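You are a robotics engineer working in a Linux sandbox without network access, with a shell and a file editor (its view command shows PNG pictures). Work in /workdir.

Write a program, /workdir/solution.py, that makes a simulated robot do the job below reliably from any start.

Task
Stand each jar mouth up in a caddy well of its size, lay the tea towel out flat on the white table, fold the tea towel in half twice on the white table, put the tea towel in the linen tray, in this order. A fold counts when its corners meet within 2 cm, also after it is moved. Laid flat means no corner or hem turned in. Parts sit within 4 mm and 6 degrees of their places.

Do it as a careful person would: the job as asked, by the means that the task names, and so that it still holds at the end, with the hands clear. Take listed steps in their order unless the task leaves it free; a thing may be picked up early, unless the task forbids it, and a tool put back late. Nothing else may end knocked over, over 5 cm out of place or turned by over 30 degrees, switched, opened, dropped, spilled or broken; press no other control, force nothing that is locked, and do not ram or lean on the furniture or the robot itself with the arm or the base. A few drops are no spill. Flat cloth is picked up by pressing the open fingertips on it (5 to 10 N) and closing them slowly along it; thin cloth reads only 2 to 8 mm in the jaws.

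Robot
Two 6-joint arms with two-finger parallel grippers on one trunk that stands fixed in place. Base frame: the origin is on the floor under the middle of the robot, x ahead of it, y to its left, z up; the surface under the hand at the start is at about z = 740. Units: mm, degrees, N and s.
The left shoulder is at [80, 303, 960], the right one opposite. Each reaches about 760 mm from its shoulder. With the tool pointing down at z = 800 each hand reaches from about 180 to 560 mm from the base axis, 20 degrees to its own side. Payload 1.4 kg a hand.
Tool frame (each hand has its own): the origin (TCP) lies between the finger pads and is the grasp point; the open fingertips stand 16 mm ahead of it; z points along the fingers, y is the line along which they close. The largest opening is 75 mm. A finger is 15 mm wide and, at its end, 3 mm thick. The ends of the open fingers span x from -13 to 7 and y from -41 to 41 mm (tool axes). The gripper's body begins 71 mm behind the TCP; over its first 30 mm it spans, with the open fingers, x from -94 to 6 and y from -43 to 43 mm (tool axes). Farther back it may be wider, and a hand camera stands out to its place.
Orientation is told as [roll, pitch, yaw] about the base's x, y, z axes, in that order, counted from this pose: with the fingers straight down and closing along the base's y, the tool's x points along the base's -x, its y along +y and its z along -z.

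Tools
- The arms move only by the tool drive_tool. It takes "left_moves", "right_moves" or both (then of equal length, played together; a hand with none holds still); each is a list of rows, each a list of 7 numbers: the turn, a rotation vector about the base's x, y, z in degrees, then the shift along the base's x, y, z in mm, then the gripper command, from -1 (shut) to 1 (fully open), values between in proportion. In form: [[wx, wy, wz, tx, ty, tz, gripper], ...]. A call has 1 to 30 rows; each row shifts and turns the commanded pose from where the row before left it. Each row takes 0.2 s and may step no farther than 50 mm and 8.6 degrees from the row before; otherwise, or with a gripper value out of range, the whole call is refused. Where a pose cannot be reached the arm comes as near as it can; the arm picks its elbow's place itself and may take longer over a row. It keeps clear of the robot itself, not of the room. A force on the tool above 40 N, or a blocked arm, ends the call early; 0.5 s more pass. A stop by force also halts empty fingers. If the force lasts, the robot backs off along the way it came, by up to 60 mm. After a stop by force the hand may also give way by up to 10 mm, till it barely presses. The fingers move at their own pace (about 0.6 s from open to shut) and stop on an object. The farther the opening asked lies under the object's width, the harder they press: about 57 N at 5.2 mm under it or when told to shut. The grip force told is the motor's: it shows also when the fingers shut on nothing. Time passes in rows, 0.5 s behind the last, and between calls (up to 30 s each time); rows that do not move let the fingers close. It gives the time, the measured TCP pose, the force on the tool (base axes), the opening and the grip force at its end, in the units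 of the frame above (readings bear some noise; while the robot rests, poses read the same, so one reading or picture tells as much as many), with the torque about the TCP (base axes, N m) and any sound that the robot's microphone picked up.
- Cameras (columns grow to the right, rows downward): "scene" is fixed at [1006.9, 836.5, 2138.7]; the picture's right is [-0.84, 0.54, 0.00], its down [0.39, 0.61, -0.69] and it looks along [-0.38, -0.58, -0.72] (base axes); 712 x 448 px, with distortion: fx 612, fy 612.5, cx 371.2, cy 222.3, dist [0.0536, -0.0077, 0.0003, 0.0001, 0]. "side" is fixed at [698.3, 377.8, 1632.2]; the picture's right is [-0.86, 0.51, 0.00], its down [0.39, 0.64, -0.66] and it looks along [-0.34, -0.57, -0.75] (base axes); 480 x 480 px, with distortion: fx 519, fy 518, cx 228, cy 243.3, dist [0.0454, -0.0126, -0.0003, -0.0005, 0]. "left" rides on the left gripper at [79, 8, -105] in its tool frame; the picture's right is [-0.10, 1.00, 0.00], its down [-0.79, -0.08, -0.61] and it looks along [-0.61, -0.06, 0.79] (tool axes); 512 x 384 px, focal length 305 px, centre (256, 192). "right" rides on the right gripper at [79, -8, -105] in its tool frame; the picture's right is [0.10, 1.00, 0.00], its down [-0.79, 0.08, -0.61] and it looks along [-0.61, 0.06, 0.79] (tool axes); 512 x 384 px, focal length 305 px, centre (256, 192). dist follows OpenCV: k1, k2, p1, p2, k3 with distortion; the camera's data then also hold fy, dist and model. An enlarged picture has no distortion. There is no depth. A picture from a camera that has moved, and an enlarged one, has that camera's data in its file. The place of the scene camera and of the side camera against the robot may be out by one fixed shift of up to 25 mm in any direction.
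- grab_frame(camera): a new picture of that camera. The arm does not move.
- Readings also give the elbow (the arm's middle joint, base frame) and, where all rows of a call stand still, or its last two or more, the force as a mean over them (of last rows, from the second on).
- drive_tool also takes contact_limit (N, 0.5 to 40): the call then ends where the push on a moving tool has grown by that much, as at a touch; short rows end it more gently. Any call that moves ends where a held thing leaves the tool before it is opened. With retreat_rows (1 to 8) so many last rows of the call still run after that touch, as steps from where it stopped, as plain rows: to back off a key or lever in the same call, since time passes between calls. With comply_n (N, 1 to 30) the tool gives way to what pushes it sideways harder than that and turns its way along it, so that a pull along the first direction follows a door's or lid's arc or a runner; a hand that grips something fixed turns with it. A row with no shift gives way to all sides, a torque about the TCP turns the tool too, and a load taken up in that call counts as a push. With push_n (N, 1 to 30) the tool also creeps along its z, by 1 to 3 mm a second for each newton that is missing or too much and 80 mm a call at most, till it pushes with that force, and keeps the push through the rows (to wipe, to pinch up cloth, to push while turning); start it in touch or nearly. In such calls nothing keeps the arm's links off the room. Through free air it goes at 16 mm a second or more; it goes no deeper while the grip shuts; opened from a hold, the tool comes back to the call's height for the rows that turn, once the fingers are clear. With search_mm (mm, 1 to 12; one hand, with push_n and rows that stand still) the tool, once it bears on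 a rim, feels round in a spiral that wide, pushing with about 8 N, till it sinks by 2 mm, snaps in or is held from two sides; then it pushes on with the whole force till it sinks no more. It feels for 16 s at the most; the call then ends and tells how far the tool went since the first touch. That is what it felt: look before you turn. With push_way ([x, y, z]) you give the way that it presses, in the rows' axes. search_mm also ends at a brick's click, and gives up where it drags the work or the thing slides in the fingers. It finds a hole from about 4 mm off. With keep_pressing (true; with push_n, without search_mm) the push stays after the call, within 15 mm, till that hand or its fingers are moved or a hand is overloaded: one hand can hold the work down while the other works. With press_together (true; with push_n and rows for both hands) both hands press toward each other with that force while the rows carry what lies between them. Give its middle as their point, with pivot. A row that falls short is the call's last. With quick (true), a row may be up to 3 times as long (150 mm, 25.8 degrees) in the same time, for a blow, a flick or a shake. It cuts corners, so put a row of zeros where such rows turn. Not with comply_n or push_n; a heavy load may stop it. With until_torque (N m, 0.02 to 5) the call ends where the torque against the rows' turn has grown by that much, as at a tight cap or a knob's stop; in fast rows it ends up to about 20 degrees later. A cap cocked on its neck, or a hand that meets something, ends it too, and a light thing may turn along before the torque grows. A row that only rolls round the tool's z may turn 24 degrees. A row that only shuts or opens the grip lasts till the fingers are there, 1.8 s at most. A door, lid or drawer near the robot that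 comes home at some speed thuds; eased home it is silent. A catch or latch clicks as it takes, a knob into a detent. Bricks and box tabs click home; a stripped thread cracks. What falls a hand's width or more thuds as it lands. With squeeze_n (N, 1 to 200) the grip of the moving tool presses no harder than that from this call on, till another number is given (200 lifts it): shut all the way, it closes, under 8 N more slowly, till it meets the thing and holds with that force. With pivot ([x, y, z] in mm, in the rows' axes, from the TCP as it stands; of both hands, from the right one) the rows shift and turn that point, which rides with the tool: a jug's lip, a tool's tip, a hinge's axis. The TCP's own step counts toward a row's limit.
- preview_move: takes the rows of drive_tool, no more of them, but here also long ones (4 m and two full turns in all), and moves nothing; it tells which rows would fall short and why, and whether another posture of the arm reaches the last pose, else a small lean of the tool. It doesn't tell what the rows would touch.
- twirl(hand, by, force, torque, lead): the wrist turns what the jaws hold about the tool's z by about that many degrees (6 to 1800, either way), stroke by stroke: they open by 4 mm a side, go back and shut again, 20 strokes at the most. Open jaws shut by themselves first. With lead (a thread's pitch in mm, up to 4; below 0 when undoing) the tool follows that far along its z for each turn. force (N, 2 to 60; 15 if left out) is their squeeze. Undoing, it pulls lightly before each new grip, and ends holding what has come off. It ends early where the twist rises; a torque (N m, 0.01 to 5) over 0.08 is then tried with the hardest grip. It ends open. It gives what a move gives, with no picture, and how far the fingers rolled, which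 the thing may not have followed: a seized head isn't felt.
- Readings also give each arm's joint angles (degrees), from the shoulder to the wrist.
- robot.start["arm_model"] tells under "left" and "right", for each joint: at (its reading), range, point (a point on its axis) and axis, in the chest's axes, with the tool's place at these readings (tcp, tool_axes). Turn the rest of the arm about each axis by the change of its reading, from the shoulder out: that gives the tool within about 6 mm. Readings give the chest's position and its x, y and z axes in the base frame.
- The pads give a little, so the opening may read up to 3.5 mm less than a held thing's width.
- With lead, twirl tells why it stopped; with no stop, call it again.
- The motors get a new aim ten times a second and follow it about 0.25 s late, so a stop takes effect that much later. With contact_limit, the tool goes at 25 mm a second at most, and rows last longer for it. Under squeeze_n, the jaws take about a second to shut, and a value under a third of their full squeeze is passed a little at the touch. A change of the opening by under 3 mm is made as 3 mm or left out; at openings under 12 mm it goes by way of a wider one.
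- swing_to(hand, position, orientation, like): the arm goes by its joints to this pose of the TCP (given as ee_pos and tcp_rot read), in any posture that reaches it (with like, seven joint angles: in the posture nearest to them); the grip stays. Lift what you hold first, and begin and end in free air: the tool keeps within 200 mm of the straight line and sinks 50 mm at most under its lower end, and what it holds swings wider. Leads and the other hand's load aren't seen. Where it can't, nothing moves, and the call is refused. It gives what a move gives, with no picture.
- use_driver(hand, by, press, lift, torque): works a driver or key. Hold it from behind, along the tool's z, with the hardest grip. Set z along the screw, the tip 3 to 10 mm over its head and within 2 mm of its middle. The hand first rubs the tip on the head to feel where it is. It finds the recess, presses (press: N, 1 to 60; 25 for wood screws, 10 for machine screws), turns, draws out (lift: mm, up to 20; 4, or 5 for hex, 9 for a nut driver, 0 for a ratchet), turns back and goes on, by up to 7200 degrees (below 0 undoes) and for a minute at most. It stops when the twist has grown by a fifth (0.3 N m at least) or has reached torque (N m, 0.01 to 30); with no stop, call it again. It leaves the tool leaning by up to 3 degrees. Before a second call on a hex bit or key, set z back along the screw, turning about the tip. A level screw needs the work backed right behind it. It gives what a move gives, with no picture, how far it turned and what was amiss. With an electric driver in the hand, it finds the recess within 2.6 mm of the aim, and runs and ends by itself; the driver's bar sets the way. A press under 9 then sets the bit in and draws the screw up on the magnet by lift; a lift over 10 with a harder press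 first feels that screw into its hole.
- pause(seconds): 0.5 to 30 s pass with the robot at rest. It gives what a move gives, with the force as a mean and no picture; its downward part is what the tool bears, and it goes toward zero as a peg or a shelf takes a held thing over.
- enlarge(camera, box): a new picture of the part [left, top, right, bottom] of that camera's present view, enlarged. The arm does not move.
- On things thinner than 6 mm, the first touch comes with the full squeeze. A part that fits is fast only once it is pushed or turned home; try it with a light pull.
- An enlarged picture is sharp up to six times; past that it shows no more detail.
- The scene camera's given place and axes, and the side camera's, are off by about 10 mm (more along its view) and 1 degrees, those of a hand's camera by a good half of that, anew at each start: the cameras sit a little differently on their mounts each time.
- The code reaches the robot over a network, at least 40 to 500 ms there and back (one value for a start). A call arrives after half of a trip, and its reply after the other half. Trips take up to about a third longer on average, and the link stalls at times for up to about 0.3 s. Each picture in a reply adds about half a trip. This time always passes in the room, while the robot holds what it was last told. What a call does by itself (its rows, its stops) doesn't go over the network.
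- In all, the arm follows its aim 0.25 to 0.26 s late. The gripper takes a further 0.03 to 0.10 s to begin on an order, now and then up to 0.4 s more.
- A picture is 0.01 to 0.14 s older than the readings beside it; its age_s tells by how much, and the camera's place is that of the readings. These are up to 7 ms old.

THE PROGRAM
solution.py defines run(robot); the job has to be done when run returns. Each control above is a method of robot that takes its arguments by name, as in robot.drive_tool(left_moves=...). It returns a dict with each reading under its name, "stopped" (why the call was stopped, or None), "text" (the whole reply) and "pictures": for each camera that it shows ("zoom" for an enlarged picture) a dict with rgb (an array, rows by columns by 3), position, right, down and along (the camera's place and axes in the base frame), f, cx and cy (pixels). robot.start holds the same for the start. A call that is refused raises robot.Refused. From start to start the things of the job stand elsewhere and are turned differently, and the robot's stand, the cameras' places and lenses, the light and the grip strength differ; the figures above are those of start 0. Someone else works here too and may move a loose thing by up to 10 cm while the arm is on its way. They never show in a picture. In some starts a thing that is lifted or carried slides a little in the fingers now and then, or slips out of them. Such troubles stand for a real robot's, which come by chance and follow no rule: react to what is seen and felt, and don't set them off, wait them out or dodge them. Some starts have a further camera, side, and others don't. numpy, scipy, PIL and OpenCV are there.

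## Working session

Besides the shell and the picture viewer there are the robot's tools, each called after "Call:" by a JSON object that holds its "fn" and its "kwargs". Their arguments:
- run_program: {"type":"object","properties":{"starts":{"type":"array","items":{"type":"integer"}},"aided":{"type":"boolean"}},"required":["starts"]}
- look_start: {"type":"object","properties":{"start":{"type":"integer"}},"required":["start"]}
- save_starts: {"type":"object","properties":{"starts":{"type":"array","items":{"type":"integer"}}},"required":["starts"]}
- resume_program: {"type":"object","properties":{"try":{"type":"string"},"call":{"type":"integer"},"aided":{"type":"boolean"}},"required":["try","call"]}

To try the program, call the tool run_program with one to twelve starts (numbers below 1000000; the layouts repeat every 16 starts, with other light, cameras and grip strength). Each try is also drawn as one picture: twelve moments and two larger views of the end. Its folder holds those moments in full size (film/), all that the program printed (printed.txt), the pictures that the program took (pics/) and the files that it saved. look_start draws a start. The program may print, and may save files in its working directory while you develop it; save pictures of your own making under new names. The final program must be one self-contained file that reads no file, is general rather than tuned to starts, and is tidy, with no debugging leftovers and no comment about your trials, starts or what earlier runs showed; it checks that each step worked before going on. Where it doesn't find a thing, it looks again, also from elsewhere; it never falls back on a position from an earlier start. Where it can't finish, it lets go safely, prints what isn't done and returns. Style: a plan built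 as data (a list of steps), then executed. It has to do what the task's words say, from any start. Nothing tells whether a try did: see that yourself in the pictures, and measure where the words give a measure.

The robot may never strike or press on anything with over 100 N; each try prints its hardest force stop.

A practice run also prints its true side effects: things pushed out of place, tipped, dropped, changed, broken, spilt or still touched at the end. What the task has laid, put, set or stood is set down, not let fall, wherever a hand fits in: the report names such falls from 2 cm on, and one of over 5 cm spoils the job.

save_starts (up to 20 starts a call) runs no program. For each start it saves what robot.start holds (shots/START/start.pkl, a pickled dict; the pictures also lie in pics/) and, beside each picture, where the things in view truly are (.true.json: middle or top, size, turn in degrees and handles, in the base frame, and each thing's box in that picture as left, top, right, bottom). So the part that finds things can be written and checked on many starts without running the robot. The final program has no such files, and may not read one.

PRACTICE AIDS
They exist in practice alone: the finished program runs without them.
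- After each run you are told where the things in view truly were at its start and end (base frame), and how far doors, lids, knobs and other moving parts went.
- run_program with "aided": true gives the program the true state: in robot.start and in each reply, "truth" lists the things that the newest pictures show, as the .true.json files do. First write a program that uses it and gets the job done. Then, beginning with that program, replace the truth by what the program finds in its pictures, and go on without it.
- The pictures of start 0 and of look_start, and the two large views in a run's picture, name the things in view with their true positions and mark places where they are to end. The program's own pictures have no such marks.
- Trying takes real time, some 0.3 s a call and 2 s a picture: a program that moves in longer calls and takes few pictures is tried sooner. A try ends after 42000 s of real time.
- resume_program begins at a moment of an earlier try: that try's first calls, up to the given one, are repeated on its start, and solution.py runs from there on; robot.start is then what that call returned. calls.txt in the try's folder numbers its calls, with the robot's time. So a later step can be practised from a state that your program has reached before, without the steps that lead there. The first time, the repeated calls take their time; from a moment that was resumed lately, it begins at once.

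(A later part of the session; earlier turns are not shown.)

Call:
{"fn": "run_program", "kwargs": {"starts": [145,146,147,148,149,150,151,152,153,154,156,159], "aided": true}}

```text
start 145: the program ran to its end; ended at 2024 s after 736 calls; force stops 0; side effects: none; picture: runs/111_start145/film.png
truly, at the start (base frame, mm): jar caddy middle [563.0, 397.0, 757.0], turned -108.0 degrees; small washed jar middle [315.0, 358.0, 773.0], turned 122.0 degrees; small washed jar middle [332.0, 94.0, 773.0], turned -70.0 degrees; large washed jar middle [498.0, 188.0, 787.0], turned 0.0 degrees; large washed jar middle [415.0, 139.0, 787.0], turned -31.0 degrees; tea towel middle [500.0, -30.0, 761.0], its own corners [[495.0, -18.0, 745.0], [471.0, -165.0, 755.0], [515.0, -67.0, 799.0], [549.0, 115.0, 741.0]], 24% lying open; white table top [542.0, -35.0, 740.0], turned 90.0 degrees; tray top [442.0, -355.0, 744.0], turned -90.0 degrees; linen tray middle [442.0, -355.0, 752.0], turned -90.0 degrees
truly, at the end (base frame, mm): jar caddy middle [560.0, 399.0, 757.0], turned -108.0 degrees; small washed jar middle [513.0, 413.0, 783.0], turned 52.0 degrees; small washed jar middle [454.0, 433.0, 783.0], turned -6.0 degrees; large washed jar middle [581.0, 391.0, 797.0], turned 9.0 degrees; large washed jar middle [657.0, 368.0, 797.0], turned -8.0 degrees; tea towel middle [503.0, 34.0, 742.0], its own corners [[686.0, -135.0, 745.0], [614.0, 243.0, 749.0], [326.0, 178.0, 748.0], [381.0, -178.0, 746.0]], 98% lying open; white table top [542.0, -35.0, 740.0], turned 90.0 degrees; tray top [442.0, -355.0, 744.0], turned -90.0 degrees; linen tray middle [442.0, -355.0, 752.0], turned -90.0 degrees

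start 146: the program ran to its end; ended at 1966 s after 731 calls; force stops 0; side effects: none; picture: runs/111_start146/film.png
truly, at the start (base frame, mm): jar caddy middle [389.0, 342.0, 757.0], turned 92.0 degrees; small washed jar middle [615.0, 170.0, 773.0], turned -111.0 degrees; small washed jar middle [284.0, 156.0, 773.0], turned 18.0 degrees; large washed jar middle [715.0, 222.0, 787.0], turned -6.0 degrees; large washed jar middle [373.0, 167.0, 787.0], turned 144.0 degrees; tea towel middle [504.0, -32.0, 761.0], its own corners [[509.0, 8.0, 741.0], [428.0, -138.0, 760.0], [465.0, -55.0, 798.0], [590.0, 75.0, 741.0]], 24% lying open; tray top [392.0, -355.0, 744.0], turned -90.0 degrees; linen tray middle [392.0, -355.0, 752.0], turned -90.0 degrees
truly, at the end (base frame, mm): jar caddy middle [385.0, 342.0, 757.0], turned 93.0 degrees; small washed jar middle [494.0, 347.0, 783.0], turned -92.0 degrees; small washed jar middle [432.0, 345.0, 783.0], turned 90.0 degrees; large washed jar middle [363.0, 340.0, 797.0], turned 40.0 degrees; large washed jar middle [283.0, 338.0, 797.0], turned 167.0 degrees; tea towel middle [499.0, -2.0, 749.0], its own corners [[468.0, -105.0, 760.0], [418.0, -54.0, 746.0], [432.0, -118.0, 741.0], [448.0, -111.0, 742.0]], 26% lying open; white table top [492.0, -35.0, 740.0], turned 90.0 degrees; tray top [392.0, -355.0, 744.0], turned -90.0 degrees

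start 147: the program ran to its end; ended at 2123 s after 724 calls; force stops 0; side effects: none; picture: runs/111_start147/film.png
truly, at the start (base frame, mm): jar caddy middle [454.0, 357.0, 757.0], turned 86.0 degrees; small washed jar middle [707.0, 264.0, 773.0], turned -151.0 degrees; small washed jar middle [464.0, 206.0, 773.0], turned -142.0 degrees; large washed jar middle [567.0, 248.0, 787.0], turned -90.0 degrees; large washed jar middle [391.0, 79.0, 787.0], turned -74.0 degrees; tea towel middle [543.0, -68.0, 764.0], its own corners [[541.0, -45.0, 741.0], [496.0, -157.0, 764.0], [516.0, -87.0, 823.0], [560.0, 82.0, 741.0]], 22% lying open; white table top [542.0, -35.0, 740.0], turned 90.0 degrees; tray top [442.0, -355.0, 744.0], turned -90.0 degrees; linen tray middle [442.0, -355.0, 752.0], turned -90.0 degrees
truly, at the end (base frame, mm): jar caddy middle [451.0, 356.0, 757.0], turned 87.0 degrees; small washed jar middle [499.0, 352.0, 783.0], turned -125.0 degrees; small washed jar middle [560.0, 349.0, 783.0], turned -121.0 degrees; large washed jar middle [349.0, 361.0, 797.0], turned -31.0 degrees; large washed jar middle [428.0, 357.0, 797.0], turned -32.0 degrees; tea towel middle [511.0, -2.0, 749.0], its own corners [[446.0, 52.0, 741.0], [494.0, 136.0, 749.0], [490.0, 103.0, 745.0], [414.0, 34.0, 759.0]], 28% lying open; white table top [542.0, -35.0, 740.0], turned 90.0 degrees; tray top [442.0, -355.0, 744.0], turned -90.0 degrees; linen tray middle [442.0, -355.0, 752.0], turned -90.0 degrees

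start 148: the program ran to its end; ended at 1264 s after 560 calls; force stops 0; side effects: wj towel on the floor; picture: runs/111_start148/film.png
truly, at the start (base frame, mm): jar caddy middle [452.0, 300.0, 757.0], turned -90.0 degrees; small washed jar middle [565.0, 141.0, 773.0], turned -70.0 degrees; small washed jar middle [347.0, 211.0, 773.0], turned -120.0 degrees; large washed jar middle [668.0, 85.0, 787.0], turned -152.0 degrees; large washed jar middle [395.0, 97.0, 787.0], turned 73.0 degrees; tea towel middle [509.0, -115.0, 758.0], its own corners [[502.0, -95.0, 743.0], [425.0, -222.0, 767.0], [550.0, -180.0, 765.0], [556.0, 28.0, 741.0]], 27% lying open; white table top [542.0, -85.0, 740.0], turned 90.0 degrees; tray top [442.0, -405.0, 744.0], turned -90.0 degrees; linen tray middle [442.0, -405.0, 752.0], turned -90.0 degrees
truly, at the end (base frame, mm): jar caddy middle [452.0, 302.0, 757.0], turned -89.0 degrees; small washed jar middle [404.0, 301.0, 783.0], turned -52.0 degrees; small washed jar middle [341.0, 299.0, 783.0], turned -30.0 degrees; large washed jar middle [476.0, 303.0, 797.0], turned -157.0 degrees; large washed jar middle [553.0, 304.0, 797.0], turned 106.0 degrees; tea towel middle [343.0, -60.0, 15.0], its own corners [[288.0, -246.0, 8.0], [252.0, -26.0, 10.0], [386.0, -47.0, 2.0], [411.0, -139.0, 1.0]], 26% lying open; white table top [542.0, -85.0, 740.0], turned 90.0 degrees; tray top [442.0, -405.0, 744.0], turned -90.0 degrees; linen tray middle [442.0, -405.0, 752.0], turned -90.0 degrees

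start 149: the program ran to its end; ended at 2018 s after 680 calls; force stops 1, the hardest at 40 N; side effects: none; picture: runs/111_start149/film.png
truly, at the start (base frame, mm): jar caddy middle [436.0, 262.0, 757.0], turned -91.0 degrees; small washed jar middle [424.0, 127.0, 773.0], turned -80.0 degrees; small washed jar middle [323.0, 125.0, 773.0], turned -49.0 degrees; large washed jar middle [650.0, 43.0, 787.0], turned -61.0 degrees; large washed jar middle [344.0, 44.0, 787.0], turned -17.0 degrees; tea towel middle [447.0, -171.0, 760.0], its own corners [[466.0, -151.0, 741.0], [368.0, -294.0, 755.0], [400.0, -192.0, 792.0], [543.0, -88.0, 741.0]], 24% lying open; white table top [492.0, -135.0, 740.0], turned 90.0 degrees; tray top [392.0, -455.0, 744.0], turned -90.0 degrees; linen tray middle [392.0, -455.0, 752.0], turned -90.0 degrees
truly, at the end (base frame, mm): jar caddy middle [436.0, 268.0, 757.0], turned -92.0 degrees; small washed jar middle [325.0, 271.0, 783.0], turned -88.0 degrees; small washed jar middle [388.0, 268.0, 783.0], turned -16.0 degrees; large washed jar middle [536.0, 263.0, 797.0], turned -79.0 degrees; large washed jar middle [458.0, 265.0, 797.0], turned 16.0 degrees; tea towel middle [541.0, 20.0, 743.0], its own corners [[407.0, 222.0, 745.0], [395.0, -168.0, 750.0], [704.0, -162.0, 748.0], [634.0, 151.0, 743.0]], 87% lying open; white table top [492.0, -135.0, 740.0], turned 90.0 degrees; tray top [392.0, -455.0, 744.0], turned -90.0 degrees; linen tray middle [392.0, -455.0, 752.0], turned -90.0 degrees

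start 150: the program ran to its end; ended at 1997 s after 701 calls; force stops 0; side effects: none; picture: runs/111_start150/film.png
truly, at the start (base frame, mm): jar caddy middle [455.0, 346.0, 757.0], turned 117.0 degrees; small washed jar middle [626.0, 186.0, 773.0], turned -54.0 degrees; small washed jar middle [253.0, 321.0, 773.0], turned -150.0 degrees; large washed jar middle [604.0, 61.0, 787.0], turned -59.0 degrees; large washed jar middle [440.0, 172.0, 787.0], turned -38.0 degrees; tea towel middle [485.0, -101.0, 760.0], its own corners [[476.0, -88.0, 741.0], [487.0, -232.0, 765.0], [465.0, -139.0, 780.0], [490.0, 54.0, 741.0]], 24% lying open; white table top [492.0, -85.0, 740.0], turned 90.0 degrees; tray top [392.0, -405.0, 744.0], turned -90.0 degrees; linen tray middle [392.0, -405.0, 752.0], turned -90.0 degrees
truly, at the end (base frame, mm): jar caddy middle [448.0, 343.0, 757.0], turned 118.0 degrees; small washed jar middle [545.0, 396.0, 783.0], turned -15.0 degrees; small washed jar middle [491.0, 366.0, 783.0], turned 101.0 degrees; large washed jar middle [427.0, 332.0, 797.0], turned -40.0 degrees; large washed jar middle [358.0, 296.0, 797.0], turned 4.0 degrees; tea towel middle [529.0, -48.0, 747.0], its own corners [[349.0, -166.0, 746.0], [408.0, 99.0, 741.0], [702.0, 115.0, 741.0], [548.0, -69.0, 743.0]], 72% lying open; white table top [492.0, -85.0, 740.0], turned 90.0 degrees; tray top [392.0, -405.0, 744.0], turned -90.0 degrees

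start 151: the program ran to its end; ended at 2124 s after 782 calls; force stops 0; side effects: none; picture: runs/111_start151/film.png
truly, at the start (base frame, mm): jar caddy middle [360.0, 380.0, 757.0], turned -68.0 degrees; small washed jar middle [442.0, 229.0, 773.0], turned 63.0 degrees; small washed jar middle [265.0, 150.0, 773.0], turned -115.0 degrees; large washed jar middle [555.0, 117.0, 787.0], turned -155.0 degrees; large washed jar middle [334.0, 50.0, 787.0], turned 82.0 degrees; tea towel middle [494.0, -107.0, 763.0], its own corners [[516.0, -93.0, 741.0], [402.0, -201.0, 763.0], [466.0, -108.0, 798.0], [593.0, -44.0, 741.0]], 23% lying open; white table top [492.0, -85.0, 740.0], turned 90.0 degrees; tray top [392.0, -405.0, 744.0], turned -90.0 degrees; linen tray middle [392.0, -405.0, 752.0], turned -90.0 degrees
truly, at the end (base frame, mm): jar caddy middle [356.0, 384.0, 757.0], turned -68.0 degrees; small washed jar middle [311.0, 366.0, 783.0], turned -151.0 degrees; small washed jar middle [255.0, 342.0, 783.0], turned -42.0 degrees; large washed jar middle [377.0, 392.0, 797.0], turned -119.0 degrees; large washed jar middle [449.0, 422.0, 797.0], turned 149.0 degrees; tea towel middle [470.0, 2.0, 742.0], its own corners [[345.0, -217.0, 746.0], [321.0, 134.0, 741.0], [596.0, 218.0, 741.0], [653.0, -160.0, 754.0]], 99% lying open; white table top [492.0, -85.0, 740.0], turned 90.0 degrees; tray top [392.0, -405.0, 744.0], turned -90.0 degrees; linen tray middle [392.0, -405.0, 752.0], turned -90.0 degrees

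start 152: the program ran to its end; ended at 1962 s after 672 calls; force stops 0; side effects: none; picture: runs/111_start152/film.png
truly, at the start (base frame, mm): jar caddy middle [425.0, 351.0, 757.0], turned -107.0 degrees; small washed jar middle [497.0, 137.0, 773.0], turned -172.0 degrees; small washed jar middle [636.0, 160.0, 773.0], turned 138.0 degrees; large washed jar middle [287.0, 123.0, 787.0], turned -147.0 degrees; large washed jar middle [386.0, 136.0, 787.0], turned 37.0 degrees; tea towel middle [384.0, -96.0, 760.0], its own corners [[383.0, -91.0, 741.0], [334.0, -211.0, 765.0], [375.0, -130.0, 787.0], [427.0, 15.0, 743.0]], 25% lying open; white table top [492.0, -85.0, 740.0], turned 90.0 degrees; tray top [392.0, -405.0, 744.0], turned -90.0 degrees; linen tray middle [392.0, -405.0, 752.0], turned -90.0 degrees
truly, at the end (base frame, mm): jar caddy middle [425.0, 351.0, 757.0], turned -105.0 degrees; small washed jar middle [378.0, 364.0, 783.0], turned -147.0 degrees; small washed jar middle [319.0, 380.0, 783.0], turned -141.0 degrees; large washed jar middle [447.0, 345.0, 797.0], turned -96.0 degrees; large washed jar middle [522.0, 325.0, 797.0], turned 68.0 degrees; tea towel middle [504.0, 18.0, 744.0], its own corners [[320.0, 67.0, 748.0], [633.0, 88.0, 741.0], [670.0, -144.0, 758.0], [298.0, -84.0, 757.0]], 76% lying open; white table top [492.0, -85.0, 740.0], turned 90.0 degrees; tray top [392.0, -405.0, 744.0], turned -90.0 degrees

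start 153: the program ran to its end; ended at 2006 s after 811 calls; force stops 0; side effects: none; picture: runs/111_start153/film.png
truly, at the start (base frame, mm): jar caddy middle [341.0, 380.0, 757.0], turned -100.0 degrees; small washed jar middle [348.0, 146.0, 773.0], turned -1.0 degrees; small washed jar middle [639.0, 257.0, 773.0], turned -112.0 degrees; large washed jar middle [497.0, 218.0, 787.0], turned 13.0 degrees; large washed jar middle [301.0, 229.0, 787.0], turned -15.0 degrees; tea towel middle [419.0, -26.0, 761.0], its own corners [[428.0, -3.0, 743.0], [353.0, -140.0, 756.0], [407.0, -29.0, 787.0], [479.0, 79.0, 741.0]], 23% lying open; white table top [442.0, -35.0, 740.0], turned 90.0 degrees; tray top [342.0, -355.0, 744.0], turned -90.0 degrees; linen tray middle [342.0, -355.0, 752.0], turned -90.0 degrees
truly, at the end (base frame, mm): jar caddy middle [339.0, 381.0, 757.0], turned -98.0 degrees; small washed jar middle [231.0, 396.0, 783.0], turned 1.0 degrees; small washed jar middle [291.0, 387.0, 783.0], turned -23.0 degrees; large washed jar middle [362.0, 378.0, 797.0], turned 19.0 degrees; large washed jar middle [439.0, 367.0, 797.0], turned 55.0 degrees; tea towel middle [320.0, -361.0, 748.0], its own corners [[225.0, -277.0, 745.0], [226.0, -279.0, 747.0], [240.0, -284.0, 754.0], [238.0, -286.0, 754.0]], 27% lying open; white table top [442.0, -35.0, 740.0], turned 90.0 degrees; tray top [343.0, -360.0, 744.0], turned -89.0 degrees; linen tray middle [343.0, -360.0, 752.0], turned -89.0 degrees

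start 154: the program ran to its end; ended at 2184 s after 944 calls; force stops 1, the hardest at 40 N; side effects: none; picture: runs/111_start154/film.png
truly, at the start (base frame, mm): jar caddy middle [369.0, 406.0, 757.0], turned -54.0 degrees; small washed jar middle [363.0, 144.0, 773.0], turned 136.0 degrees; small washed jar middle [292.0, 236.0, 773.0], turned -9.0 degrees; large washed jar middle [615.0, 221.0, 787.0], turned -83.0 degrees; large washed jar middle [274.0, 146.0, 787.0], turned -16.0 degrees; tea towel middle [481.0, -52.0, 760.0], its own corners [[504.0, -45.0, 741.0], [428.0, -164.0, 746.0], [460.0, -77.0, 789.0], [547.0, 46.0, 742.0]], 22% lying open; white table top [492.0, -35.0, 740.0], turned 90.0 degrees; tray top [392.0, -355.0, 744.0], turned -90.0 degrees; linen tray middle [392.0, -355.0, 752.0], turned -90.0 degrees
truly, at the end (base frame, mm): jar caddy middle [367.0, 406.0, 757.0], turned -51.0 degrees; small washed jar middle [329.0, 376.0, 783.0], turned 34.0 degrees; small washed jar middle [282.0, 337.0, 783.0], turned 145.0 degrees; large washed jar middle [386.0, 421.0, 797.0], turned -51.0 degrees; large washed jar middle [446.0, 469.0, 797.0], turned 86.0 degrees; tea towel middle [382.0, -346.0, 748.0], its own corners [[294.0, -251.0, 745.0], [308.0, -263.0, 764.0], [317.0, -262.0, 751.0], [322.0, -264.0, 764.0]], 28% lying open; white table top [492.0, -35.0, 740.0], turned 90.0 degrees; tray top [392.0, -355.0, 744.0], turned -90.0 degrees; linen tray middle [392.0, -355.0, 752.0], turned -90.0 degrees

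start 156: the program ran to its end; ended at 1676 s after 640 calls; force stops 0; side effects: none; picture: runs/111_start156/film.png
truly, at the start (base frame, mm): jar caddy middle [451.0, 398.0, 757.0], turned 128.0 degrees; small washed jar middle [354.0, 231.0, 773.0], turned -57.0 degrees; small washed jar middle [248.0, 309.0, 773.0], turned -132.0 degrees; large washed jar middle [596.0, 129.0, 787.0], turned 176.0 degrees; large washed jar middle [217.0, 225.0, 787.0], turned -168.0 degrees; tea towel middle [383.0, -74.0, 760.0], its own corners [[394.0, -41.0, 741.0], [313.0, -183.0, 764.0], [353.0, -102.0, 794.0], [453.0, 28.0, 741.0]], 23% lying open; white table top [442.0, -35.0, 740.0], turned 90.0 degrees; tray top [342.0, -355.0, 744.0], turned -90.0 degrees; linen tray middle [342.0, -355.0, 752.0], turned -90.0 degrees
truly, at the end (base frame, mm): jar caddy middle [448.0, 398.0, 757.0], turned 129.0 degrees; small washed jar middle [532.0, 467.0, 783.0], turned 16.0 degrees; small washed jar middle [486.0, 428.0, 783.0], turned -93.0 degrees; large washed jar middle [429.0, 383.0, 797.0], turned -152.0 degrees; large washed jar middle [371.0, 333.0, 797.0], turned -174.0 degrees; tea towel middle [323.0, -352.0, 749.0], its own corners [[232.0, -277.0, 745.0], [228.0, -278.0, 745.0], [240.0, -263.0, 754.0], [238.0, -277.0, 759.0]], 27% lying open; white table top [442.0, -35.0, 740.0], turned 90.0 degrees; tray top [338.0, -353.0, 744.0], turned -90.0 degrees; linen tray middle [338.0, -353.0, 752.0], turned -90.0 degrees

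start 159: the program ran to its end; ended at 1861 s after 601 calls; force stops 0; side effects: none; picture: runs/111_start159/film.png
truly, at the start (base frame, mm): jar caddy middle [320.0, 333.0, 757.0], turned 52.0 degrees; small washed jar middle [307.0, 114.0, 773.0], turned -156.0 degrees; small washed jar middle [216.0, 122.0, 773.0], turned 5.0 degrees; large washed jar middle [560.0, 179.0, 787.0], turned 70.0 degrees; large washed jar middle [233.0, 26.0, 787.0], turned 142.0 degrees; tea towel middle [350.0, -144.0, 759.0], its own corners [[339.0, -132.0, 744.0], [276.0, -260.0, 759.0], [318.0, -159.0, 792.0], [438.0, -34.0, 741.0]], 26% lying open; white table top [392.0, -135.0, 740.0], turned 90.0 degrees; tray top [292.0, -455.0, 744.0], turned -90.0 degrees; linen tray middle [292.0, -455.0, 752.0], turned -90.0 degrees
truly, at the end (base frame, mm): jar caddy middle [315.0, 337.0, 757.0], turned 48.0 degrees; small washed jar middle [351.0, 304.0, 783.0], turned -81.0 degrees; small washed jar middle [397.0, 265.0, 783.0], turned -62.0 degrees; large washed jar middle [297.0, 352.0, 797.0], turned 19.0 degrees; large washed jar middle [240.0, 404.0, 797.0], turned -175.0 degrees; tea towel middle [314.0, -45.0, 744.0], its own corners [[271.0, 199.0, 745.0], [391.0, -101.0, 741.0], [253.0, -272.0, 741.0], [474.0, -14.0, 741.0]], 58% lying open; white table top [392.0, -135.0, 740.0], turned 90.0 degrees; tray top [292.0, -455.0, 744.0], turned -90.0 degrees
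```

```bash
cd /workdir; python3 dev/seq.py 111 | cut -c1-900
```

```text
145: [stan@285] .20 St.50 Sc.93 Sc.98 Sc.99 Sc.85 Sc.97 Sc.64 Sc.67 Sc.92 Sc.88 Sc.96 Sc1.01 Sc1.00 [lay@1415] sl.84 
    FAIL@1480 Sc.97 Sc.88 Sc.93 Sc.96 Sc.97 Sc.99 [lay@2024]  [736 2024s r3008 c493]
146: [stan@307] .21 Sc.23 St.66 Sc.79 Sc.89 Sc1.00 [lay@755] Hm.50(13,22) [fold@852] sl.47(12,23) D.29(48,49) 
    FAIL@1040 Sc.27(40,56) St.30(24,29) St.79 Sc1.00 [lay@1461] sl.99 Hm.47(22,22) n.47(17,21) n.47(13,21) n.47(14,20) [fold@1779] sl.47(16,21) D.21{73}  [731 1966s r2986 c379]
147: [stan@370] .18 St.39 Sc.57 Sc.57 St.96 Sc1.01 [lay@850] Hm.50(8,13) [fold@953] sl.49(8,11) D.25{44} n.25{30} n.25{28} n.25{29} 
    FAIL@1336 St.19 St.34 Sc.93 Sc1.00 [lay@1730] sl1.00 Hm.49(4,8) [fold@1904] sl.47(4,7) D.25(33,41)  [724 2122s r3029 c350]
148: [stan@296] .25 St.41 Sc.93 Sc.94 Sc.38 St.43 Sc!
    FAIL@910 
    FAIL@946 
    FAIL@993 
    FAIL@1049 
    FAIL@1100 
    FAIL@1152 
    FAIL@1202 
    FAIL@1255  [559 1264s r1724 c196]
149: [stan@345] .18 St.53 Sc.91 Sc.97 Sc.97 Sc.96 [lay@858] sl.93 
    FAIL@920 Sc.95 Sc.88 Sc.97 [lay@1259] Hm.48(7,19) [fold@1374] sl.45(5,18) D.27{73} 
    FAIL@1568 Sc.29(42,45) St.56 Sc.80 Sc.77 Sc.86  [680 2016s r2950 c389]
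150: [stan@341] .20 St.31 Sc.66 Sc.69 Sc.78 Sc.83 Sc.83 Sc.44 St.60 Sc.99 [lay@1166] sl.93 
    FAIL@1233 Sc1.00 [lay@1410] Hm.49(5,8) [fold@1508] sl.47(3,6) D.25(6,30) n.25(7,30) n.25(8,30) 
    FAIL@1817 St.44 Sc.69  [701 1996s r2921 c387]
151: [stan@492] .16 St.20 St.43 Sc.86 Sc.82 Sc.98 Sc1.00 [lay@1058] sl1.00 Hm.51(5,20) [fold@1233] sl.47(5,19) D.24{67} n.25{56} n.25{48} n.24{36} n.24{27} n.25{32} 
    FAIL@1644 St.46(53,55) Sc.71 Sc1.00 Sc1.00 Sc1.00  [782 2123s r2998 c407]
152: [stan@373] .21 St.29 St.60 St.36 St.54 Sc.99 Sc.98 Sc.98 [lay@1090] sl.97 Hm.50(10,31) [fold@1268] sl.47(12,28) D.23{46} 
    FAIL@1476 St.17(31,47) St.78 Sc.94 Sc.97 Sc.75  [672 1961s r3042 c373]
153: [stan@281] .17 St.51 Sc.95 Sc.99 Sc.98 Sc1.01 Sc.97 Sc.99 Sc1.00 [lay@1053] sl.96 Hm.52(13,16) n.50(6,10) [fold@1266] sl.48(4,14) D.27{48} n.26{34} n.26{27} n.25{21} n.25{19} n.24{18} n.25{17} [fold@1704] sl.24{18} T.23{21} n.24{22} n.23{19} n.24{19} [put@2000] [have@2000]  [811 2006s r2753 c381]
154: [stan@736] .17 St.35 Sc.69 Sc.78 Sc.81 Sc.80 Sc.98 [lay@1236] sl.96 Hm.48(24,31) [fold@1391] sl.47(21,27) D.26{62} n.26{46} n.25{44} n.25{32} n.24{31} n.23{26} n.25{27} n.23{25} n.24{25} [fold@1915] sl.25{25} sl.24{25} T.25{37} n.24{35} n.24{36} 
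    FAIL@2177  [944 2184s r2934 c391]
156: [stan@358] .18 St.38 St!.38 Sc.98 [lay@680] Hm.50(11,27) n.48(9,14) [fold@848] sl.47(11,14) D.25{45} n.25{28} n.24{28} n.25{27} n.24{27} n.24{26} n.23{25} [fold@1372] sl.23{27} sl.23{27} T.23{24} n.22{22} n.22{21} [put@1671] [have@1671]  [640 1675s r2151 c207]
159: [stan@339] .20 St.38 Sc.58 Sc.57 Sc.46 Sc.68 Sc.74 Sc.94 Sc.97 Sc.98 Sc.97 Sc.96 Sc.98 Sc.99 Sc.97 [lay@1676] sl.84 
    FAIL@1742 St.54  [601 1859s r2954 c426]
```

```bash
cd /workdir; for d in runs/111_start*; do echo == $d; f=$d/out.txt; [ -f $f ] || f=$d/printed.txt; grep -A400 "STEP fold the tea towel in half again" $f | grep -E "VARIANT|ledges|STEP|HAUL (Tow|Doub|Slide)|done" | awk '/STEP lay/{skip=1} /in half again/{skip=0} !skip' | sed -e 's/^\[[0-9]* \([0-9]*s\)[^]]*\]/\1/' -e "s/'//g" | grep -v "^[0-9]*s HAUL Slide" | cut -c1-190 > /tmp/l_$(basename $d).txt; wc -l /tmp/l_$(basename $d).txt; done; cat /tmp/l_111_start153.txt /tmp/l_111_start154.txt /tmp/l_111_start156.txt
```

```text
== runs/111_start145
0 /tmp/l_111_start145.txt
== runs/111_start146
12 /tmp/l_111_start146.txt
== runs/111_start147
22 /tmp/l_111_start147.txt
== runs/111_start148
0 /tmp/l_111_start148.txt
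== runs/111_start149
6 /tmp/l_111_start149.txt
== runs/111_start150
13 /tmp/l_111_start150.txt
== runs/111_start151
22 /tmp/l_111_start151.txt
== runs/111_start152
7 /tmp/l_111_start152.txt
== runs/111_start153
44 /tmp/l_111_start153.txt
== runs/111_start154
44 /tmp/l_111_start154.txt
== runs/111_start156
42 /tmp/l_111_start156.txt
== runs/111_start159
0 /tmp/l_111_start159.txt
1266s STEP fold the tea towel in half again
1315s done [[624, -98, 8], [621, -98, 6], [310, -113, 5], [320, -122, 1]] [4, 14, 305, 312, 315, 302]  
1323s HAUL Doubling HOOK c18.2 gap46 turn-6 r [448 -81]>[562 -68] l [420  32]>[544  68]
1397s done [[621, -98, 11], [617, -99, 6], [314, -123, 10], [321, -123, 4]] [6, 9, 301, 304, 308, 297] [(r, 2.6, 53), (l, 63.8, 0)] 
1464s done [[453, -147, 1], [452, -145, 3], [468, -127, 16], [493, -121, 7]] [3, 27, 48, 27, 29, 48]  (local, [[-18, -4, -6], [-17, -2, -4], [5, 6, 9], [30, 0, 0]])
1482s ledges 45@12 4@12 n2 at [ 451. -149.] top [48.  1.] true c0[3, 2] c1[3, 4] c3[50, 9] c2[25, 14]
1500s VARIANT {follow: 0.5, fence: 0, width: 45, layers: 4} opening 44->20 miss -0.5 moved 5.7 dz 2.9 z 740.2 cant 4.0 out [-0.89, -0.45]
1502s done [[452, -147, 1], [451, -147, 2], [458, -128, 13], [478, -128, 10]] [1, 20, 33, 23, 23, 34]  (local, [[-13, -1, -6], [-13, 0, -4], [8, 6, 6], [18, -5, 4]])
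1516s ledges 34@32 5@12 n1 at [ 449. -151.] top [31.  6.] true c0[4, 3] c1[3, 4] c3[35, 12] c2[16, 19]
1538s VARIANT {follow: 0.5, fence: 0, width: 34, layers: 4} opening 44->20 miss 0.7 moved 6.0 dz 2.8 z 740.5 cant 4.0 out [-0.93, -0.37]
1540s done [[448, -148, 1], [445, -147, 2], [449, -126, 17], [460, -133, 14]] [3, 13, 24, 26, 27, 24]  (local, [[-11, -4, -8], [-12, -2, -6], [11, 8, 8], [12, -2, 6]])
1560s ledges 18@12 6@12 n2 at [ 442. -151.] top [19.  7.] true c0[6, 1] c1[3, 3] c3[22, 13] c2[13, 22]
1578s VARIANT {follow: 0.5, fence: 1, width: 18, layers: 4} opening 47->20 miss -1.9 moved 8.9 dz -1.3 z 741.9 cant 7.3 out [-0.95, -0.3]
1581s done [[444, -150, 1], [441, -148, 2], [440, -132, 11], [443, -133, 11]] [4, 3, 20, 18, 21, 18]  (local, [[-7, -6, -5], [-7, -4, -4], [7, 6, 5], [8, 4, 5]])
1596s ledges 8@24 10@12 n2 at [ 439. -151.] top [ 6. 13.] true c0[5, 0] c1[3, 2] c2[6, 18] c3[8, 16]
1611s VARIANT {follow: 0.0, fence: 1, width: 10, layers: 4} opening 37->19 miss 0.7 moved 5.2 dz -1.5 z 741.6 cant 10.0 out [0.23, -0.97]
1613s done [[444, -151, 1], [442, -149, 2], [440, -135, 10], [446, -138, 9]] [3, 7, 15, 16, 19, 14]  (local, [[-7, -5, -4], [-6, -3, -4], [6, 6, 4], [7, 1, 4]])
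1630s ledges 8@12 9@12 n1 at [ 443. -155.] top [ 5. 11.] true c0[1, 4] c1[0, 6] c3[7, 16] c2[2, 20]
1648s VARIANT {follow: 0.0, fence: 1, width: 9, layers: 4} opening 36->20 miss -1.4 moved 2.5 dz -1.3 z 740.7 cant 10.8 out [0.25, -0.97]
1651s done [[443, -150, 1], [440, -149, 2], [440, -135, 11], [449, -142, 7]] [3, 12, 12, 17, 18, 12]  (local, [[-6, -3, -4], [-7, -1, -3], [7, 7, 6], [6, -2, 2]])
1672s ledges 9@12 -0@12 n2 at [ 440. -152.] top [ 8. -0.] true c0[3, 0] c1[1, 2] c3[12, 5] c2[6, 15]
1686s VARIANT {follow: 0.5, fence: 1, width: 9, layers: 4} opening 35->20 miss 2.2 moved 4.2 dz -0.7 z 741.7 cant 10.6 out [-0.96, -0.28]
1689s done [[439, -151, 1], [436, -148, 2], [435, -136, 9], [439, -142, 7]] [4, 7, 11, 14, 17, 8]  (local, [[-5, -5, -4], [-4, -1, -3], [6, 6, 4], [4, 0, 2]])
1704s ledges 2@12 4@12 n1 at [ 438. -152.] top [1. 4.] true c0[1, 1] c1[-1, 5] c3[4, 9] c2[2, 16]
1704s STEP DONE fold the tea towel in half again [[439, -151, 1], [436, -148, 2], [435, -136, 9], [439, -142, 7]] [4, 7, 11, 14, 17, 8]
1704s STEP put the tea towel in the linen tray
1745s done [[193, -3, 1], [195, 0, 2], [208, 3, 9], [203, -3, 8]] [4, 8, 12, 15, 18, 10]  (local, [[-7, 3, -4], [-4, 3, -3], [9, -3, 4], [2, -3, 3]])
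1765s HAUL Towing SCOOP c11.5 gap999 turn-19 r [331 -77]>[ 331 -433]
1808s done [[216, -294, 5], [219, -296, 7], [233, -300, 15], [228, -308, 14]] [4, 9, 21, 17, 21, 17]  (local, [[-6, -8, -5], [-4, -5, -3], [1, 9, 5], [9, 4, 4]])
1849s ledges 14@12 7@12 n3 at [ 217. -289.] top [18. 11.] true c0[5, -1] c1[7, 2] c3[19, 12] c2[11, 17]
1870s VARIANT {follow: 0.0, fence: 0, width: 14, layers: 4} opening 38->19 miss 1.1 moved 4.3 dz -1.2 z 750.6 cant 5.6 out [0.02, 1.0]
1872s done [[215, -292, 5], [218, -294, 7], [232, -298, 14], [230, -303, 15]] [4, 5, 22, 16, 20, 18]  (local, [[-5, 8, -5], [-4, 5, -3], [6, -5, 4], [3, -8, 5]])
1909s ledges 15@40 9@12 n4 at [ 217. -287.] top [15. 12.] true c0[5, -2] c1[7, 1] c2[11, 15] c3[16, 14]
1929s VARIANT {follow: 0.0, fence: 1, width: 15, layers: 4} opening 43->21 miss 1.8 moved 3.2 dz -1.4 z 748.2 cant 8.9 out [0.06, 1.0]
1932s done [[218, -283, 5], [220, -284, 7], [233, -289, 15], [231, -291, 15]] [3, 3, 18, 16, 19, 15]  (local, [[-5, 7, -6], [-4, 5, -4], [6, -6, 4], [3, -6, 4]])
1958s ledges 6@12 9@12 n1 at [ 216. -288.] top [ 7. 11.] true c0[-5, 1] c1[-4, 3] c2[0, 16] c3[3, 15]
1972s VARIANT {follow: 0.0, fence: 1, width: 9, layers: 4} opening 36->20 miss 0.1 moved 0.7 dz -1.3 z 753.0 cant 10.7 out [-1.0, 0.07]
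1975s done [[219, -278, 5], [220, -280, 7], [234, -285, 14], [232, -287, 14]] [3, 3, 18, 16, 19, 16]  (local, [[-4, 7, -5], [-4, 5, -3], [5, -6, 4], [3, -6, 4]])
2000s ledges 5@12 10@12 n4 at [ 215. -283.] top [ 5. 16.] true c0[-5, 3] c1[-3, 4] c2[0, 18] c3[2, 17]
2000s STEP DONE put the tea towel in the linen tray [[219, -278, 5], [220, -280, 7], [234, -285, 14], [232, -287, 14]] [3, 3, 18, 16, 19, 16]
2000s STEP have the tea towel as neat as is asked
2000s STEP DONE have the tea towel as neat as is asked [[219, -278, 5], [220, -280, 7], [234, -285, 14], [232, -287, 14]] [3, 3, 18, 16, 19, 16]
2000s STEP take the hands clear
2006s STEP DONE take the hands clear [[219, -278, 5], [220, -280, 7], [234, -285, 14], [232, -287, 14]] [3, 3, 18, 16, 19, 16]
1391s STEP fold the tea towel in half again
1433s done [[625, -91, 5], [607, -70, 1], [315, -94, 1], [325, -92, 20]] [27, 21, 300, 292, 309, 283]  
1442s HAUL Doubling HOOK c16.7 gap48 turn-4 r [450 -57]>[577 -82] l [427  57]>[559  55]
1515s done [[615, -96, 6], [597, -76, 1], [320, -110, 7], [332, -105, 21]] [27, 19, 283, 279, 295, 267] [(r, 2.5, 59), (l, 64.4, 0)] 
1562s done [[472, -153, 1], [477, -135, 16], [483, -128, 8], [506, -105, 23]] [23, 36, 62, 12, 28, 42]  (local, [[-21, -14, -11], [-9, -1, 4], [0, 3, -4], [30, 13, 11]])
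1582s ledges 44@12 25@12 n1 at [ 471. -154.] top [44. 25.] true c0[1, 1] c2[19, 21] c1[12, 16] c3[48, 36]
1602s VARIANT {follow: 0.0, fence: 0, width: 44, layers: 4} opening 44->18 miss 0.9 moved 8.0 dz -1.6 z 743.2 cant 5.2 out [-0.94, -0.33]
1605s done [[472, -153, 1], [476, -135, 17], [481, -129, 6], [487, -112, 17]] [24, 21, 46, 13, 26, 26]  (local, [[-21, -8, -9], [0, 0, 7], [0, 1, -4], [20, 7, 7]])
1628s ledges 34@24 26@12 n1 at [ 469. -156.] top [27. 28.] true c0[4, 3] c2[19, 22] c1[13, 18] c3[30, 37]
1647s VARIANT {follow: 0.5, fence: 0, width: 34, layers: 4} opening 44->19 miss 1.0 moved 8.4 dz -1.0 z 742.5 cant 5.0 out [-0.98, -0.21]
1649s done [[467, -155, 1], [470, -137, 18], [468, -131, 10], [469, -117, 22]] [25, 18, 44, 10, 26, 20]  (local, [[-19, -11, -12], [3, -2, 5], [0, 3, -3], [16, 10, 9]])
1670s ledges 19@28 29@12 n1 at [ 465. -154.] top [12. 32.] true c0[2, -1] c2[9, 22] c1[10, 16] c3[13, 35]
1687s VARIANT {follow: 0.0, fence: 0, width: 29, layers: 4} opening 44->19 miss -1.7 moved 3.2 dz -1.0 z 742.2 cant 5.3 out [0.22, -0.97]
1689s done [[464, -157, 1], [467, -139, 17], [464, -134, 7], [471, -133, 21]] [24, 16, 32, 11, 24, 9]  (local, [[-17, -8, -10], [4, 1, 6], [0, 5, -4], [13, 2, 10]])
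1712s ledges 17@12 14@12 n2 at [ 463. -163.] top [12. 17.] true c0[3, 5] c2[9, 27] c1[10, 22] c3[16, 27]
1734s VARIANT {follow: 0.0, fence: 1, width: 17, layers: 4} opening 46->18 miss -0.0 moved 3.3 dz 0.0 z 742.6 cant 8.4 out [-0.96, -0.26]
1736s done [[460, -159, 1], [460, -141, 18], [457, -134, 10], [458, -136, 22]] [25, 12, 31, 11, 27, 6]  (local, [[-15, -10, -12], [4, 0, 5], [2, 6, -3], [9, 4, 9]])
1755s ledges 12@40 16@12 n1 at [ 459. -158.] top [ 1. 19.] true c0[1, -1] c2[3, 24] c1[4, 17] c3[4, 22]
1772s VARIANT {follow: 0.5, fence: 0, width: 16, layers: 4} opening 40->19 miss 0.4 moved 6.7 dz -1.1 z 742.2 cant 5.6 out [0.16, -0.99]
1774s done [[458, -159, 1], [460, -141, 18], [455, -136, 8], [465, -146, 23]] [25, 20, 26, 12, 24, 9]  (local, [[-15, -7, -12], [6, 3, 6], [0, 8, -4], [9, -3, 10]])
1796s ledges 11@20 4@12 n1 at [ 456. -159.] top [7. 5.] true c0[2, -1] c2[6, 22] c1[9, 16] c3[12, 10]
1812s VARIANT {follow: 0.5, fence: 1, width: 11, layers: 4} opening 39->20 miss 0.4 moved 4.7 dz -1.3 z 742.9 cant 9.2 out [-0.97, -0.23]
1814s done [[455, -160, 1], [452, -141, 17], [448, -138, 7], [454, -145, 23]] [25, 19, 27, 11, 24, 7]  (local, [[-13, -10, -11], [5, 3, 5], [0, 7, -5], [8, -1, 11]])
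1830s ledges 5@20 7@12 n1 at [ 458. -158.] top [-3.  8.] true c0[-4, -2] c2[-4, 22] c1[-2, 17] c3[-1, 13]
1848s VARIANT {follow: 0.0, fence: 1, width: 7, layers: 4} opening 34->19 miss -1.3 moved 2.8 dz -1.4 z 743.3 cant 11.2 out [0.17, -0.99]
1850s done [[452, -158, 1], [452, -140, 17], [448, -138, 7], [457, -147, 23]] [24, 20, 25, 11, 22, 10]  (local, [[-14, -7, -11], [6, 4, 5], [0, 7, -5], [8, -3, 11]])
1872s ledges 8@16 3@12 n1 at [ 451. -160.] top [2. 4.] true c0[2, 1] c2[3, 22] c1[5, 19] c3[9, 11]
1891s VARIANT {follow: 0.5, fence: 1, width: 8, layers: 4} opening 34->20 miss -0.0 moved 6.6 dz -1.7 z 742.1 cant 10.5 out [-0.98, -0.18]
1893s done [[447, -161, 1], [446, -148, 19], [440, -138, 7], [443, -147, 19]] [22, 15, 23, 17, 25, 3]  (local, [[-12, -9, -10], [6, -1, 8], [1, 8, -4], [5, 1, 8]])
1915s ledges 7@40 7@12 n5 at [ 445. -160.] top [0. 8.] true c0[2, -1] c2[0, 22] c1[4, 11] c3[1, 13]
1915s STEP DONE fold the tea towel in half again [[447, -161, 1], [446, -148, 19], [440, -138, 7], [443, -147, 19]] [22, 15, 23, 17, 25, 3]
1915s STEP put the tea towel in the linen tray
1961s done [[264, -2, 1], [278, 5, 19], [282, 15, 7], [277, 10, 19]] [24, 14, 25, 16, 25, 5]  (local, [[-17, 1, -10], [5, -3, 8], [6, 1, -4], [7, 1, 8]])
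1998s done [[268, 107, 1], [284, 103, 19], [292, 110, 7], [285, 108, 18]] [24, 13, 24, 16, 25, 5]  (local, [[-14, 8, -10], [3, -3, 8], [5, -4, -4], [6, -1, 7]])
2011s HAUL Towing SCOOP c10.1 gap999 turn-1 r [379  -6]>[ 409 -413]
2057s done [[306, -248, 6], [321, -258, 23], [327, -269, 11], [325, -275, 23]] [25, 14, 37, 17, 30, 17]  (local, [[-15, -12, -10], [-4, 1, 7], [7, 7, -5], [13, 4, 7]])
2093s ledges 34@40 14@12 n1 at [ 303. -253.] top [27. 17.] true c0[-5, 3] c2[16, 24] c1[5, 18] c3[22, 22]
2110s VARIANT {follow: 0.5, fence: 0, width: 34, layers: 4} opening 44->20 miss -0.8 moved 7.7 dz -1.1 z 747.3 cant 5.0 out [0.18, 0.98]
2112s done [[310, -241, 5], [324, -250, 24], [330, -257, 12], [332, -260, 25]] [26, 13, 35, 15, 26, 12]  (local, [[-8, 15, -12], [6, 1, 8], [-2, -6, -4], [5, -9, 8]])
2134s ledges 17@36 16@12 n1 at [ 307. -253.] top [ 6. 20.] true c0[-12, 1] c2[1, 23] c1[-5, 17] c3[4, 26]
2153s VARIANT {follow: 0.0, fence: 1, width: 17, layers: 4} opening 46->20 miss -2.5 moved 7.8 dz -2.2 z 749.9 cant 8.5 out [0.24, 0.97]
2155s done [[308, -238, 5], [322, -249, 24], [331, -248, 11], [336, -250, 24]] [26, 14, 36, 16, 26, 14]  (local, [[-11, 14, -11], [2, -1, 8], [0, -5, -5], [9, -9, 8]])
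2177s ledges 52@40 15@12 n1 at [ 305. -253.] top [36. 19.] true c0[-15, 1] c2[-8, 25] c1[-5, 16] c3[-7, 30]
2177s STEP FAILED the corners of the folded tea towel do not meet
848s STEP fold the tea towel in half again
896s done [[641, -92, 2], [633, -100, 1], [323, -100, 1], [333, -102, 11]] [11, 14, 308, 310, 318, 300]  
909s HAUL Doubling HOOK c17.5 gap47 turn-4 r [462 -66]>[579 -73] l [439  45]>[561  59]
994s done [[618, -103, 1], [608, -110, 1], [337, -99, 18], [331, -102, 24]] [12, 9, 287, 271, 281, 277] [(r, 2.3, 55), (l, 64.4, 0)] 
1074s done [[489, -153, 1], [491, -152, 4], [466, -142, 8], [484, -113, 22]] [4, 37, 45, 27, 26, 44]  (local, [[0, -15, -8], [2, -15, -5], [-16, 5, -1], [13, 24, 13]])
1105s ledges 28@16 28@12 n16 at [ 470. -158.] top [24. 28.] true c0[19, -5] c1[21, -5] c2[4, 16] c3[34, 33]
1131s VARIANT {follow: 0.0, fence: 0, width: 28, layers: 4} opening 44->19 miss -0.2 moved 3.2 dz -1.2 z 738.2 cant 5.2 out [0.27, -0.96]
1133s done [[489, -150, 1], [492, -149, 3], [466, -144, 11], [488, -130, 18]] [4, 27, 26, 28, 26, 25]  (local, [[-5, -7, -7], [-2, -8, -5], [-9, 10, 3], [16, 5, 10]])
1154s ledges 29@16 16@12 n17 at [ 473. -164.] top [27. 17.] true c0[21, 5] c1[24, 4] c2[3, 21] c3[29, 23]
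1176s VARIANT {follow: 0.5, fence: 0, width: 29, layers: 4} opening 44->19 miss -1.3 moved 4.0 dz 2.7 z 738.4 cant 5.0 out [-0.92, -0.39]
1179s done [[489, -152, 1], [491, -152, 4], [463, -149, 5], [473, -137, 14]] [4, 18, 25, 28, 26, 25]  (local, [[0, -8, -5], [3, -9, -2], [-11, 8, -1], [7, 10, 8]])
1204s ledges 13@12 19@20 n15 at [ 470. -168.] top [13. 22.] true c0[24, 5] c1[26, 4] c2[2, 20] c3[16, 26]
1219s VARIANT {follow: 0.5, fence: 1, width: 19, layers: 4} opening 48->21 miss 1.7 moved 2.7 dz -0.7 z 737.4 cant 7.5 out [0.32, -0.95]
1223s done [[488, -159, 6], [487, -138, 30], [462, -148, 21], [477, -143, 24]] [32, 16, 26, 28, 32, 13]  (local, [[-10, -12, -14], [16, 0, 10], [-10, 9, 1], [4, 3, 4]])
1243s ledges 14@12 15@20 n15 at [ 471. -176.] top [16. 16.] true c0[22, 8] c1[22, 5] c2[2, 20] c3[18, 24]
1259s VARIANT {follow: 0.5, fence: 1, width: 15, layers: 4} opening 43->19 miss 2.2 moved 1.8 dz -1.0 z 737.2 cant 7.9 out [0.41, -0.91]
1262s done [[489, -169, 1], [489, -171, 2], [466, -166, 14], [482, -157, 21]] [2, 20, 24, 26, 27, 25]  (local, [[-2, -6, -8], [-3, -7, -8], [-7, 9, 4], [12, 5, 12]])
1281s ledges 15@12 11@16 n11 at [ 476. -183.] top [15. 10.] true c0[18, 7] c1[17, 5] c2[-2, 19] c3[16, 21]
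1300s VARIANT {follow: 0.5, fence: 1, width: 15, layers: 4} opening 43->19 miss 1.3 moved 6.4 dz -1.6 z 739.4 cant 8.3 out [-0.9, -0.44]
1303s done [[490, -170, 1], [488, -174, 1], [467, -167, 10], [469, -162, 15]] [4, 7, 26, 24, 25, 26]  (local, [[2, -8, -6], [-1, -9, -6], [-4, 7, 3], [3, 9, 8]])
1322s ledges 7@32 14@24 n13 at [ 474. -189.] top [ 2. 15.] true c0[22, 11] c1[19, 8] c2[2, 23] c3[6, 27]
1350s VARIANT {follow: 0.0, fence: 0, width: 14, layers: 4} opening 38->18 miss -0.2 moved 0.8 dz 2.0 z 738.4 cant 5.3 out [0.36, -0.93]
1352s done [[485, -174, 1], [485, -177, 2], [463, -174, 13], [471, -170, 20]] [3, 11, 24, 25, 25, 24]  (local, [[0, -5, -8], [-1, -7, -7], [-5, 7, 4], [6, 5, 11]])
1372s ledges 5@12 5@20 n1 at [ 465. -183.] top [ 7. -2.] true c0[22, 2] c1[21, 0] c2[1, 9] c3[10, 11]
1372s STEP DONE fold the tea towel in half again [[485, -174, 1], [485, -177, 2], [463, -174, 13], [471, -170, 20]] [3, 11, 24, 25, 25, 24]
1372s STEP put the tea towel in the linen tray
1418s done [[217, -34, 1], [214, -36, 2], [211, -12, 13], [218, -18, 19]] [4, 11, 24, 27, 26, 25]  (local, [[-8, -6, -8], [-11, -6, -7], [8, 10, 4], [12, 2, 10]])
1466s done [[245, 117, 1], [241, 118, 2], [258, 137, 13], [258, 128, 19]] [4, 11, 24, 27, 26, 26]  (local, [[-12, -1, -8], [-13, 2, -7], [13, 2, 4], [12, -3, 10]])
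1486s HAUL Towing SCOOP c10.2 gap999 turn6 r [330  -1]>[ 336 -417]
1543s done [[231, -285, 5], [228, -284, 6], [243, -269, 17], [245, -281, 23]] [3, 14, 23, 24, 23, 24]  (local, [[5, -6, -8], [4, -9, -7], [-11, 6, 4], [1, 8, 10]])
1575s ledges 7@12 9@16 n11 at [ 234. -274.] top [10. 10.] true c0[11, -2] c1[10, -5] c2[-5, 9] c3[7, 12]
1590s VARIANT {follow: 0.5, fence: 0, width: 9, layers: 4} opening 32->19 miss 0.5 moved 3.2 dz -0.8 z 747.0 cant 6.9 out [-1.0, 0.04]
1593s done [[229, -286, 5], [225, -287, 6], [236, -271, 16], [237, -284, 22]] [4, 14, 19, 22, 20, 20]  (local, [[-8, -1, -7], [-10, 1, -6], [11, 4, 4], [8, -4, 10]])
1619s ledges 8@12 16@16 n18 at [ 219. -277.] top [10. 16.] true c0[8, 11] c1[10, 7] c2[-7, 17] c3[6, 19]
1641s VARIANT {follow: 0.0, fence: 1, width: 16, layers: 4} opening 45->18 miss 0.9 moved 4.2 dz -2.3 z 750.9 cant 9.0 out [-1.0, -0.01]
1643s done [[229, -272, 5], [225, -273, 5], [237, -258, 14], [235, -272, 19]] [4, 15, 15, 21, 18, 17]  (local, [[-7, 0, -6], [-10, 1, -6], [11, 3, 3], [5, -4, 8]])
1671s ledges 10@12 6@12 n10 at [ 230. -268.] top [10.  7.] true c0[4, 0] c1[5, -4] c2[-10, 7] c3[4, 6]
1671s STEP DONE put the tea towel in the linen tray [[229, -272, 5], [225, -273, 5], [237, -258, 14], [235, -272, 19]] [4, 15, 15, 21, 18, 17]
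1671s STEP have the tea towel as neat as is asked
1671s STEP DONE have the tea towel as neat as is asked [[229, -272, 5], [225, -273, 5], [237, -258, 14], [235, -272, 19]] [4, 15, 15, 21, 18, 17]
1671s STEP take the hands clear
1675s STEP DONE take the hands clear [[229, -272, 5], [225, -273, 5], [237, -258, 14], [235, -272, 19]] [4, 15, 15, 21, 18, 17]
```

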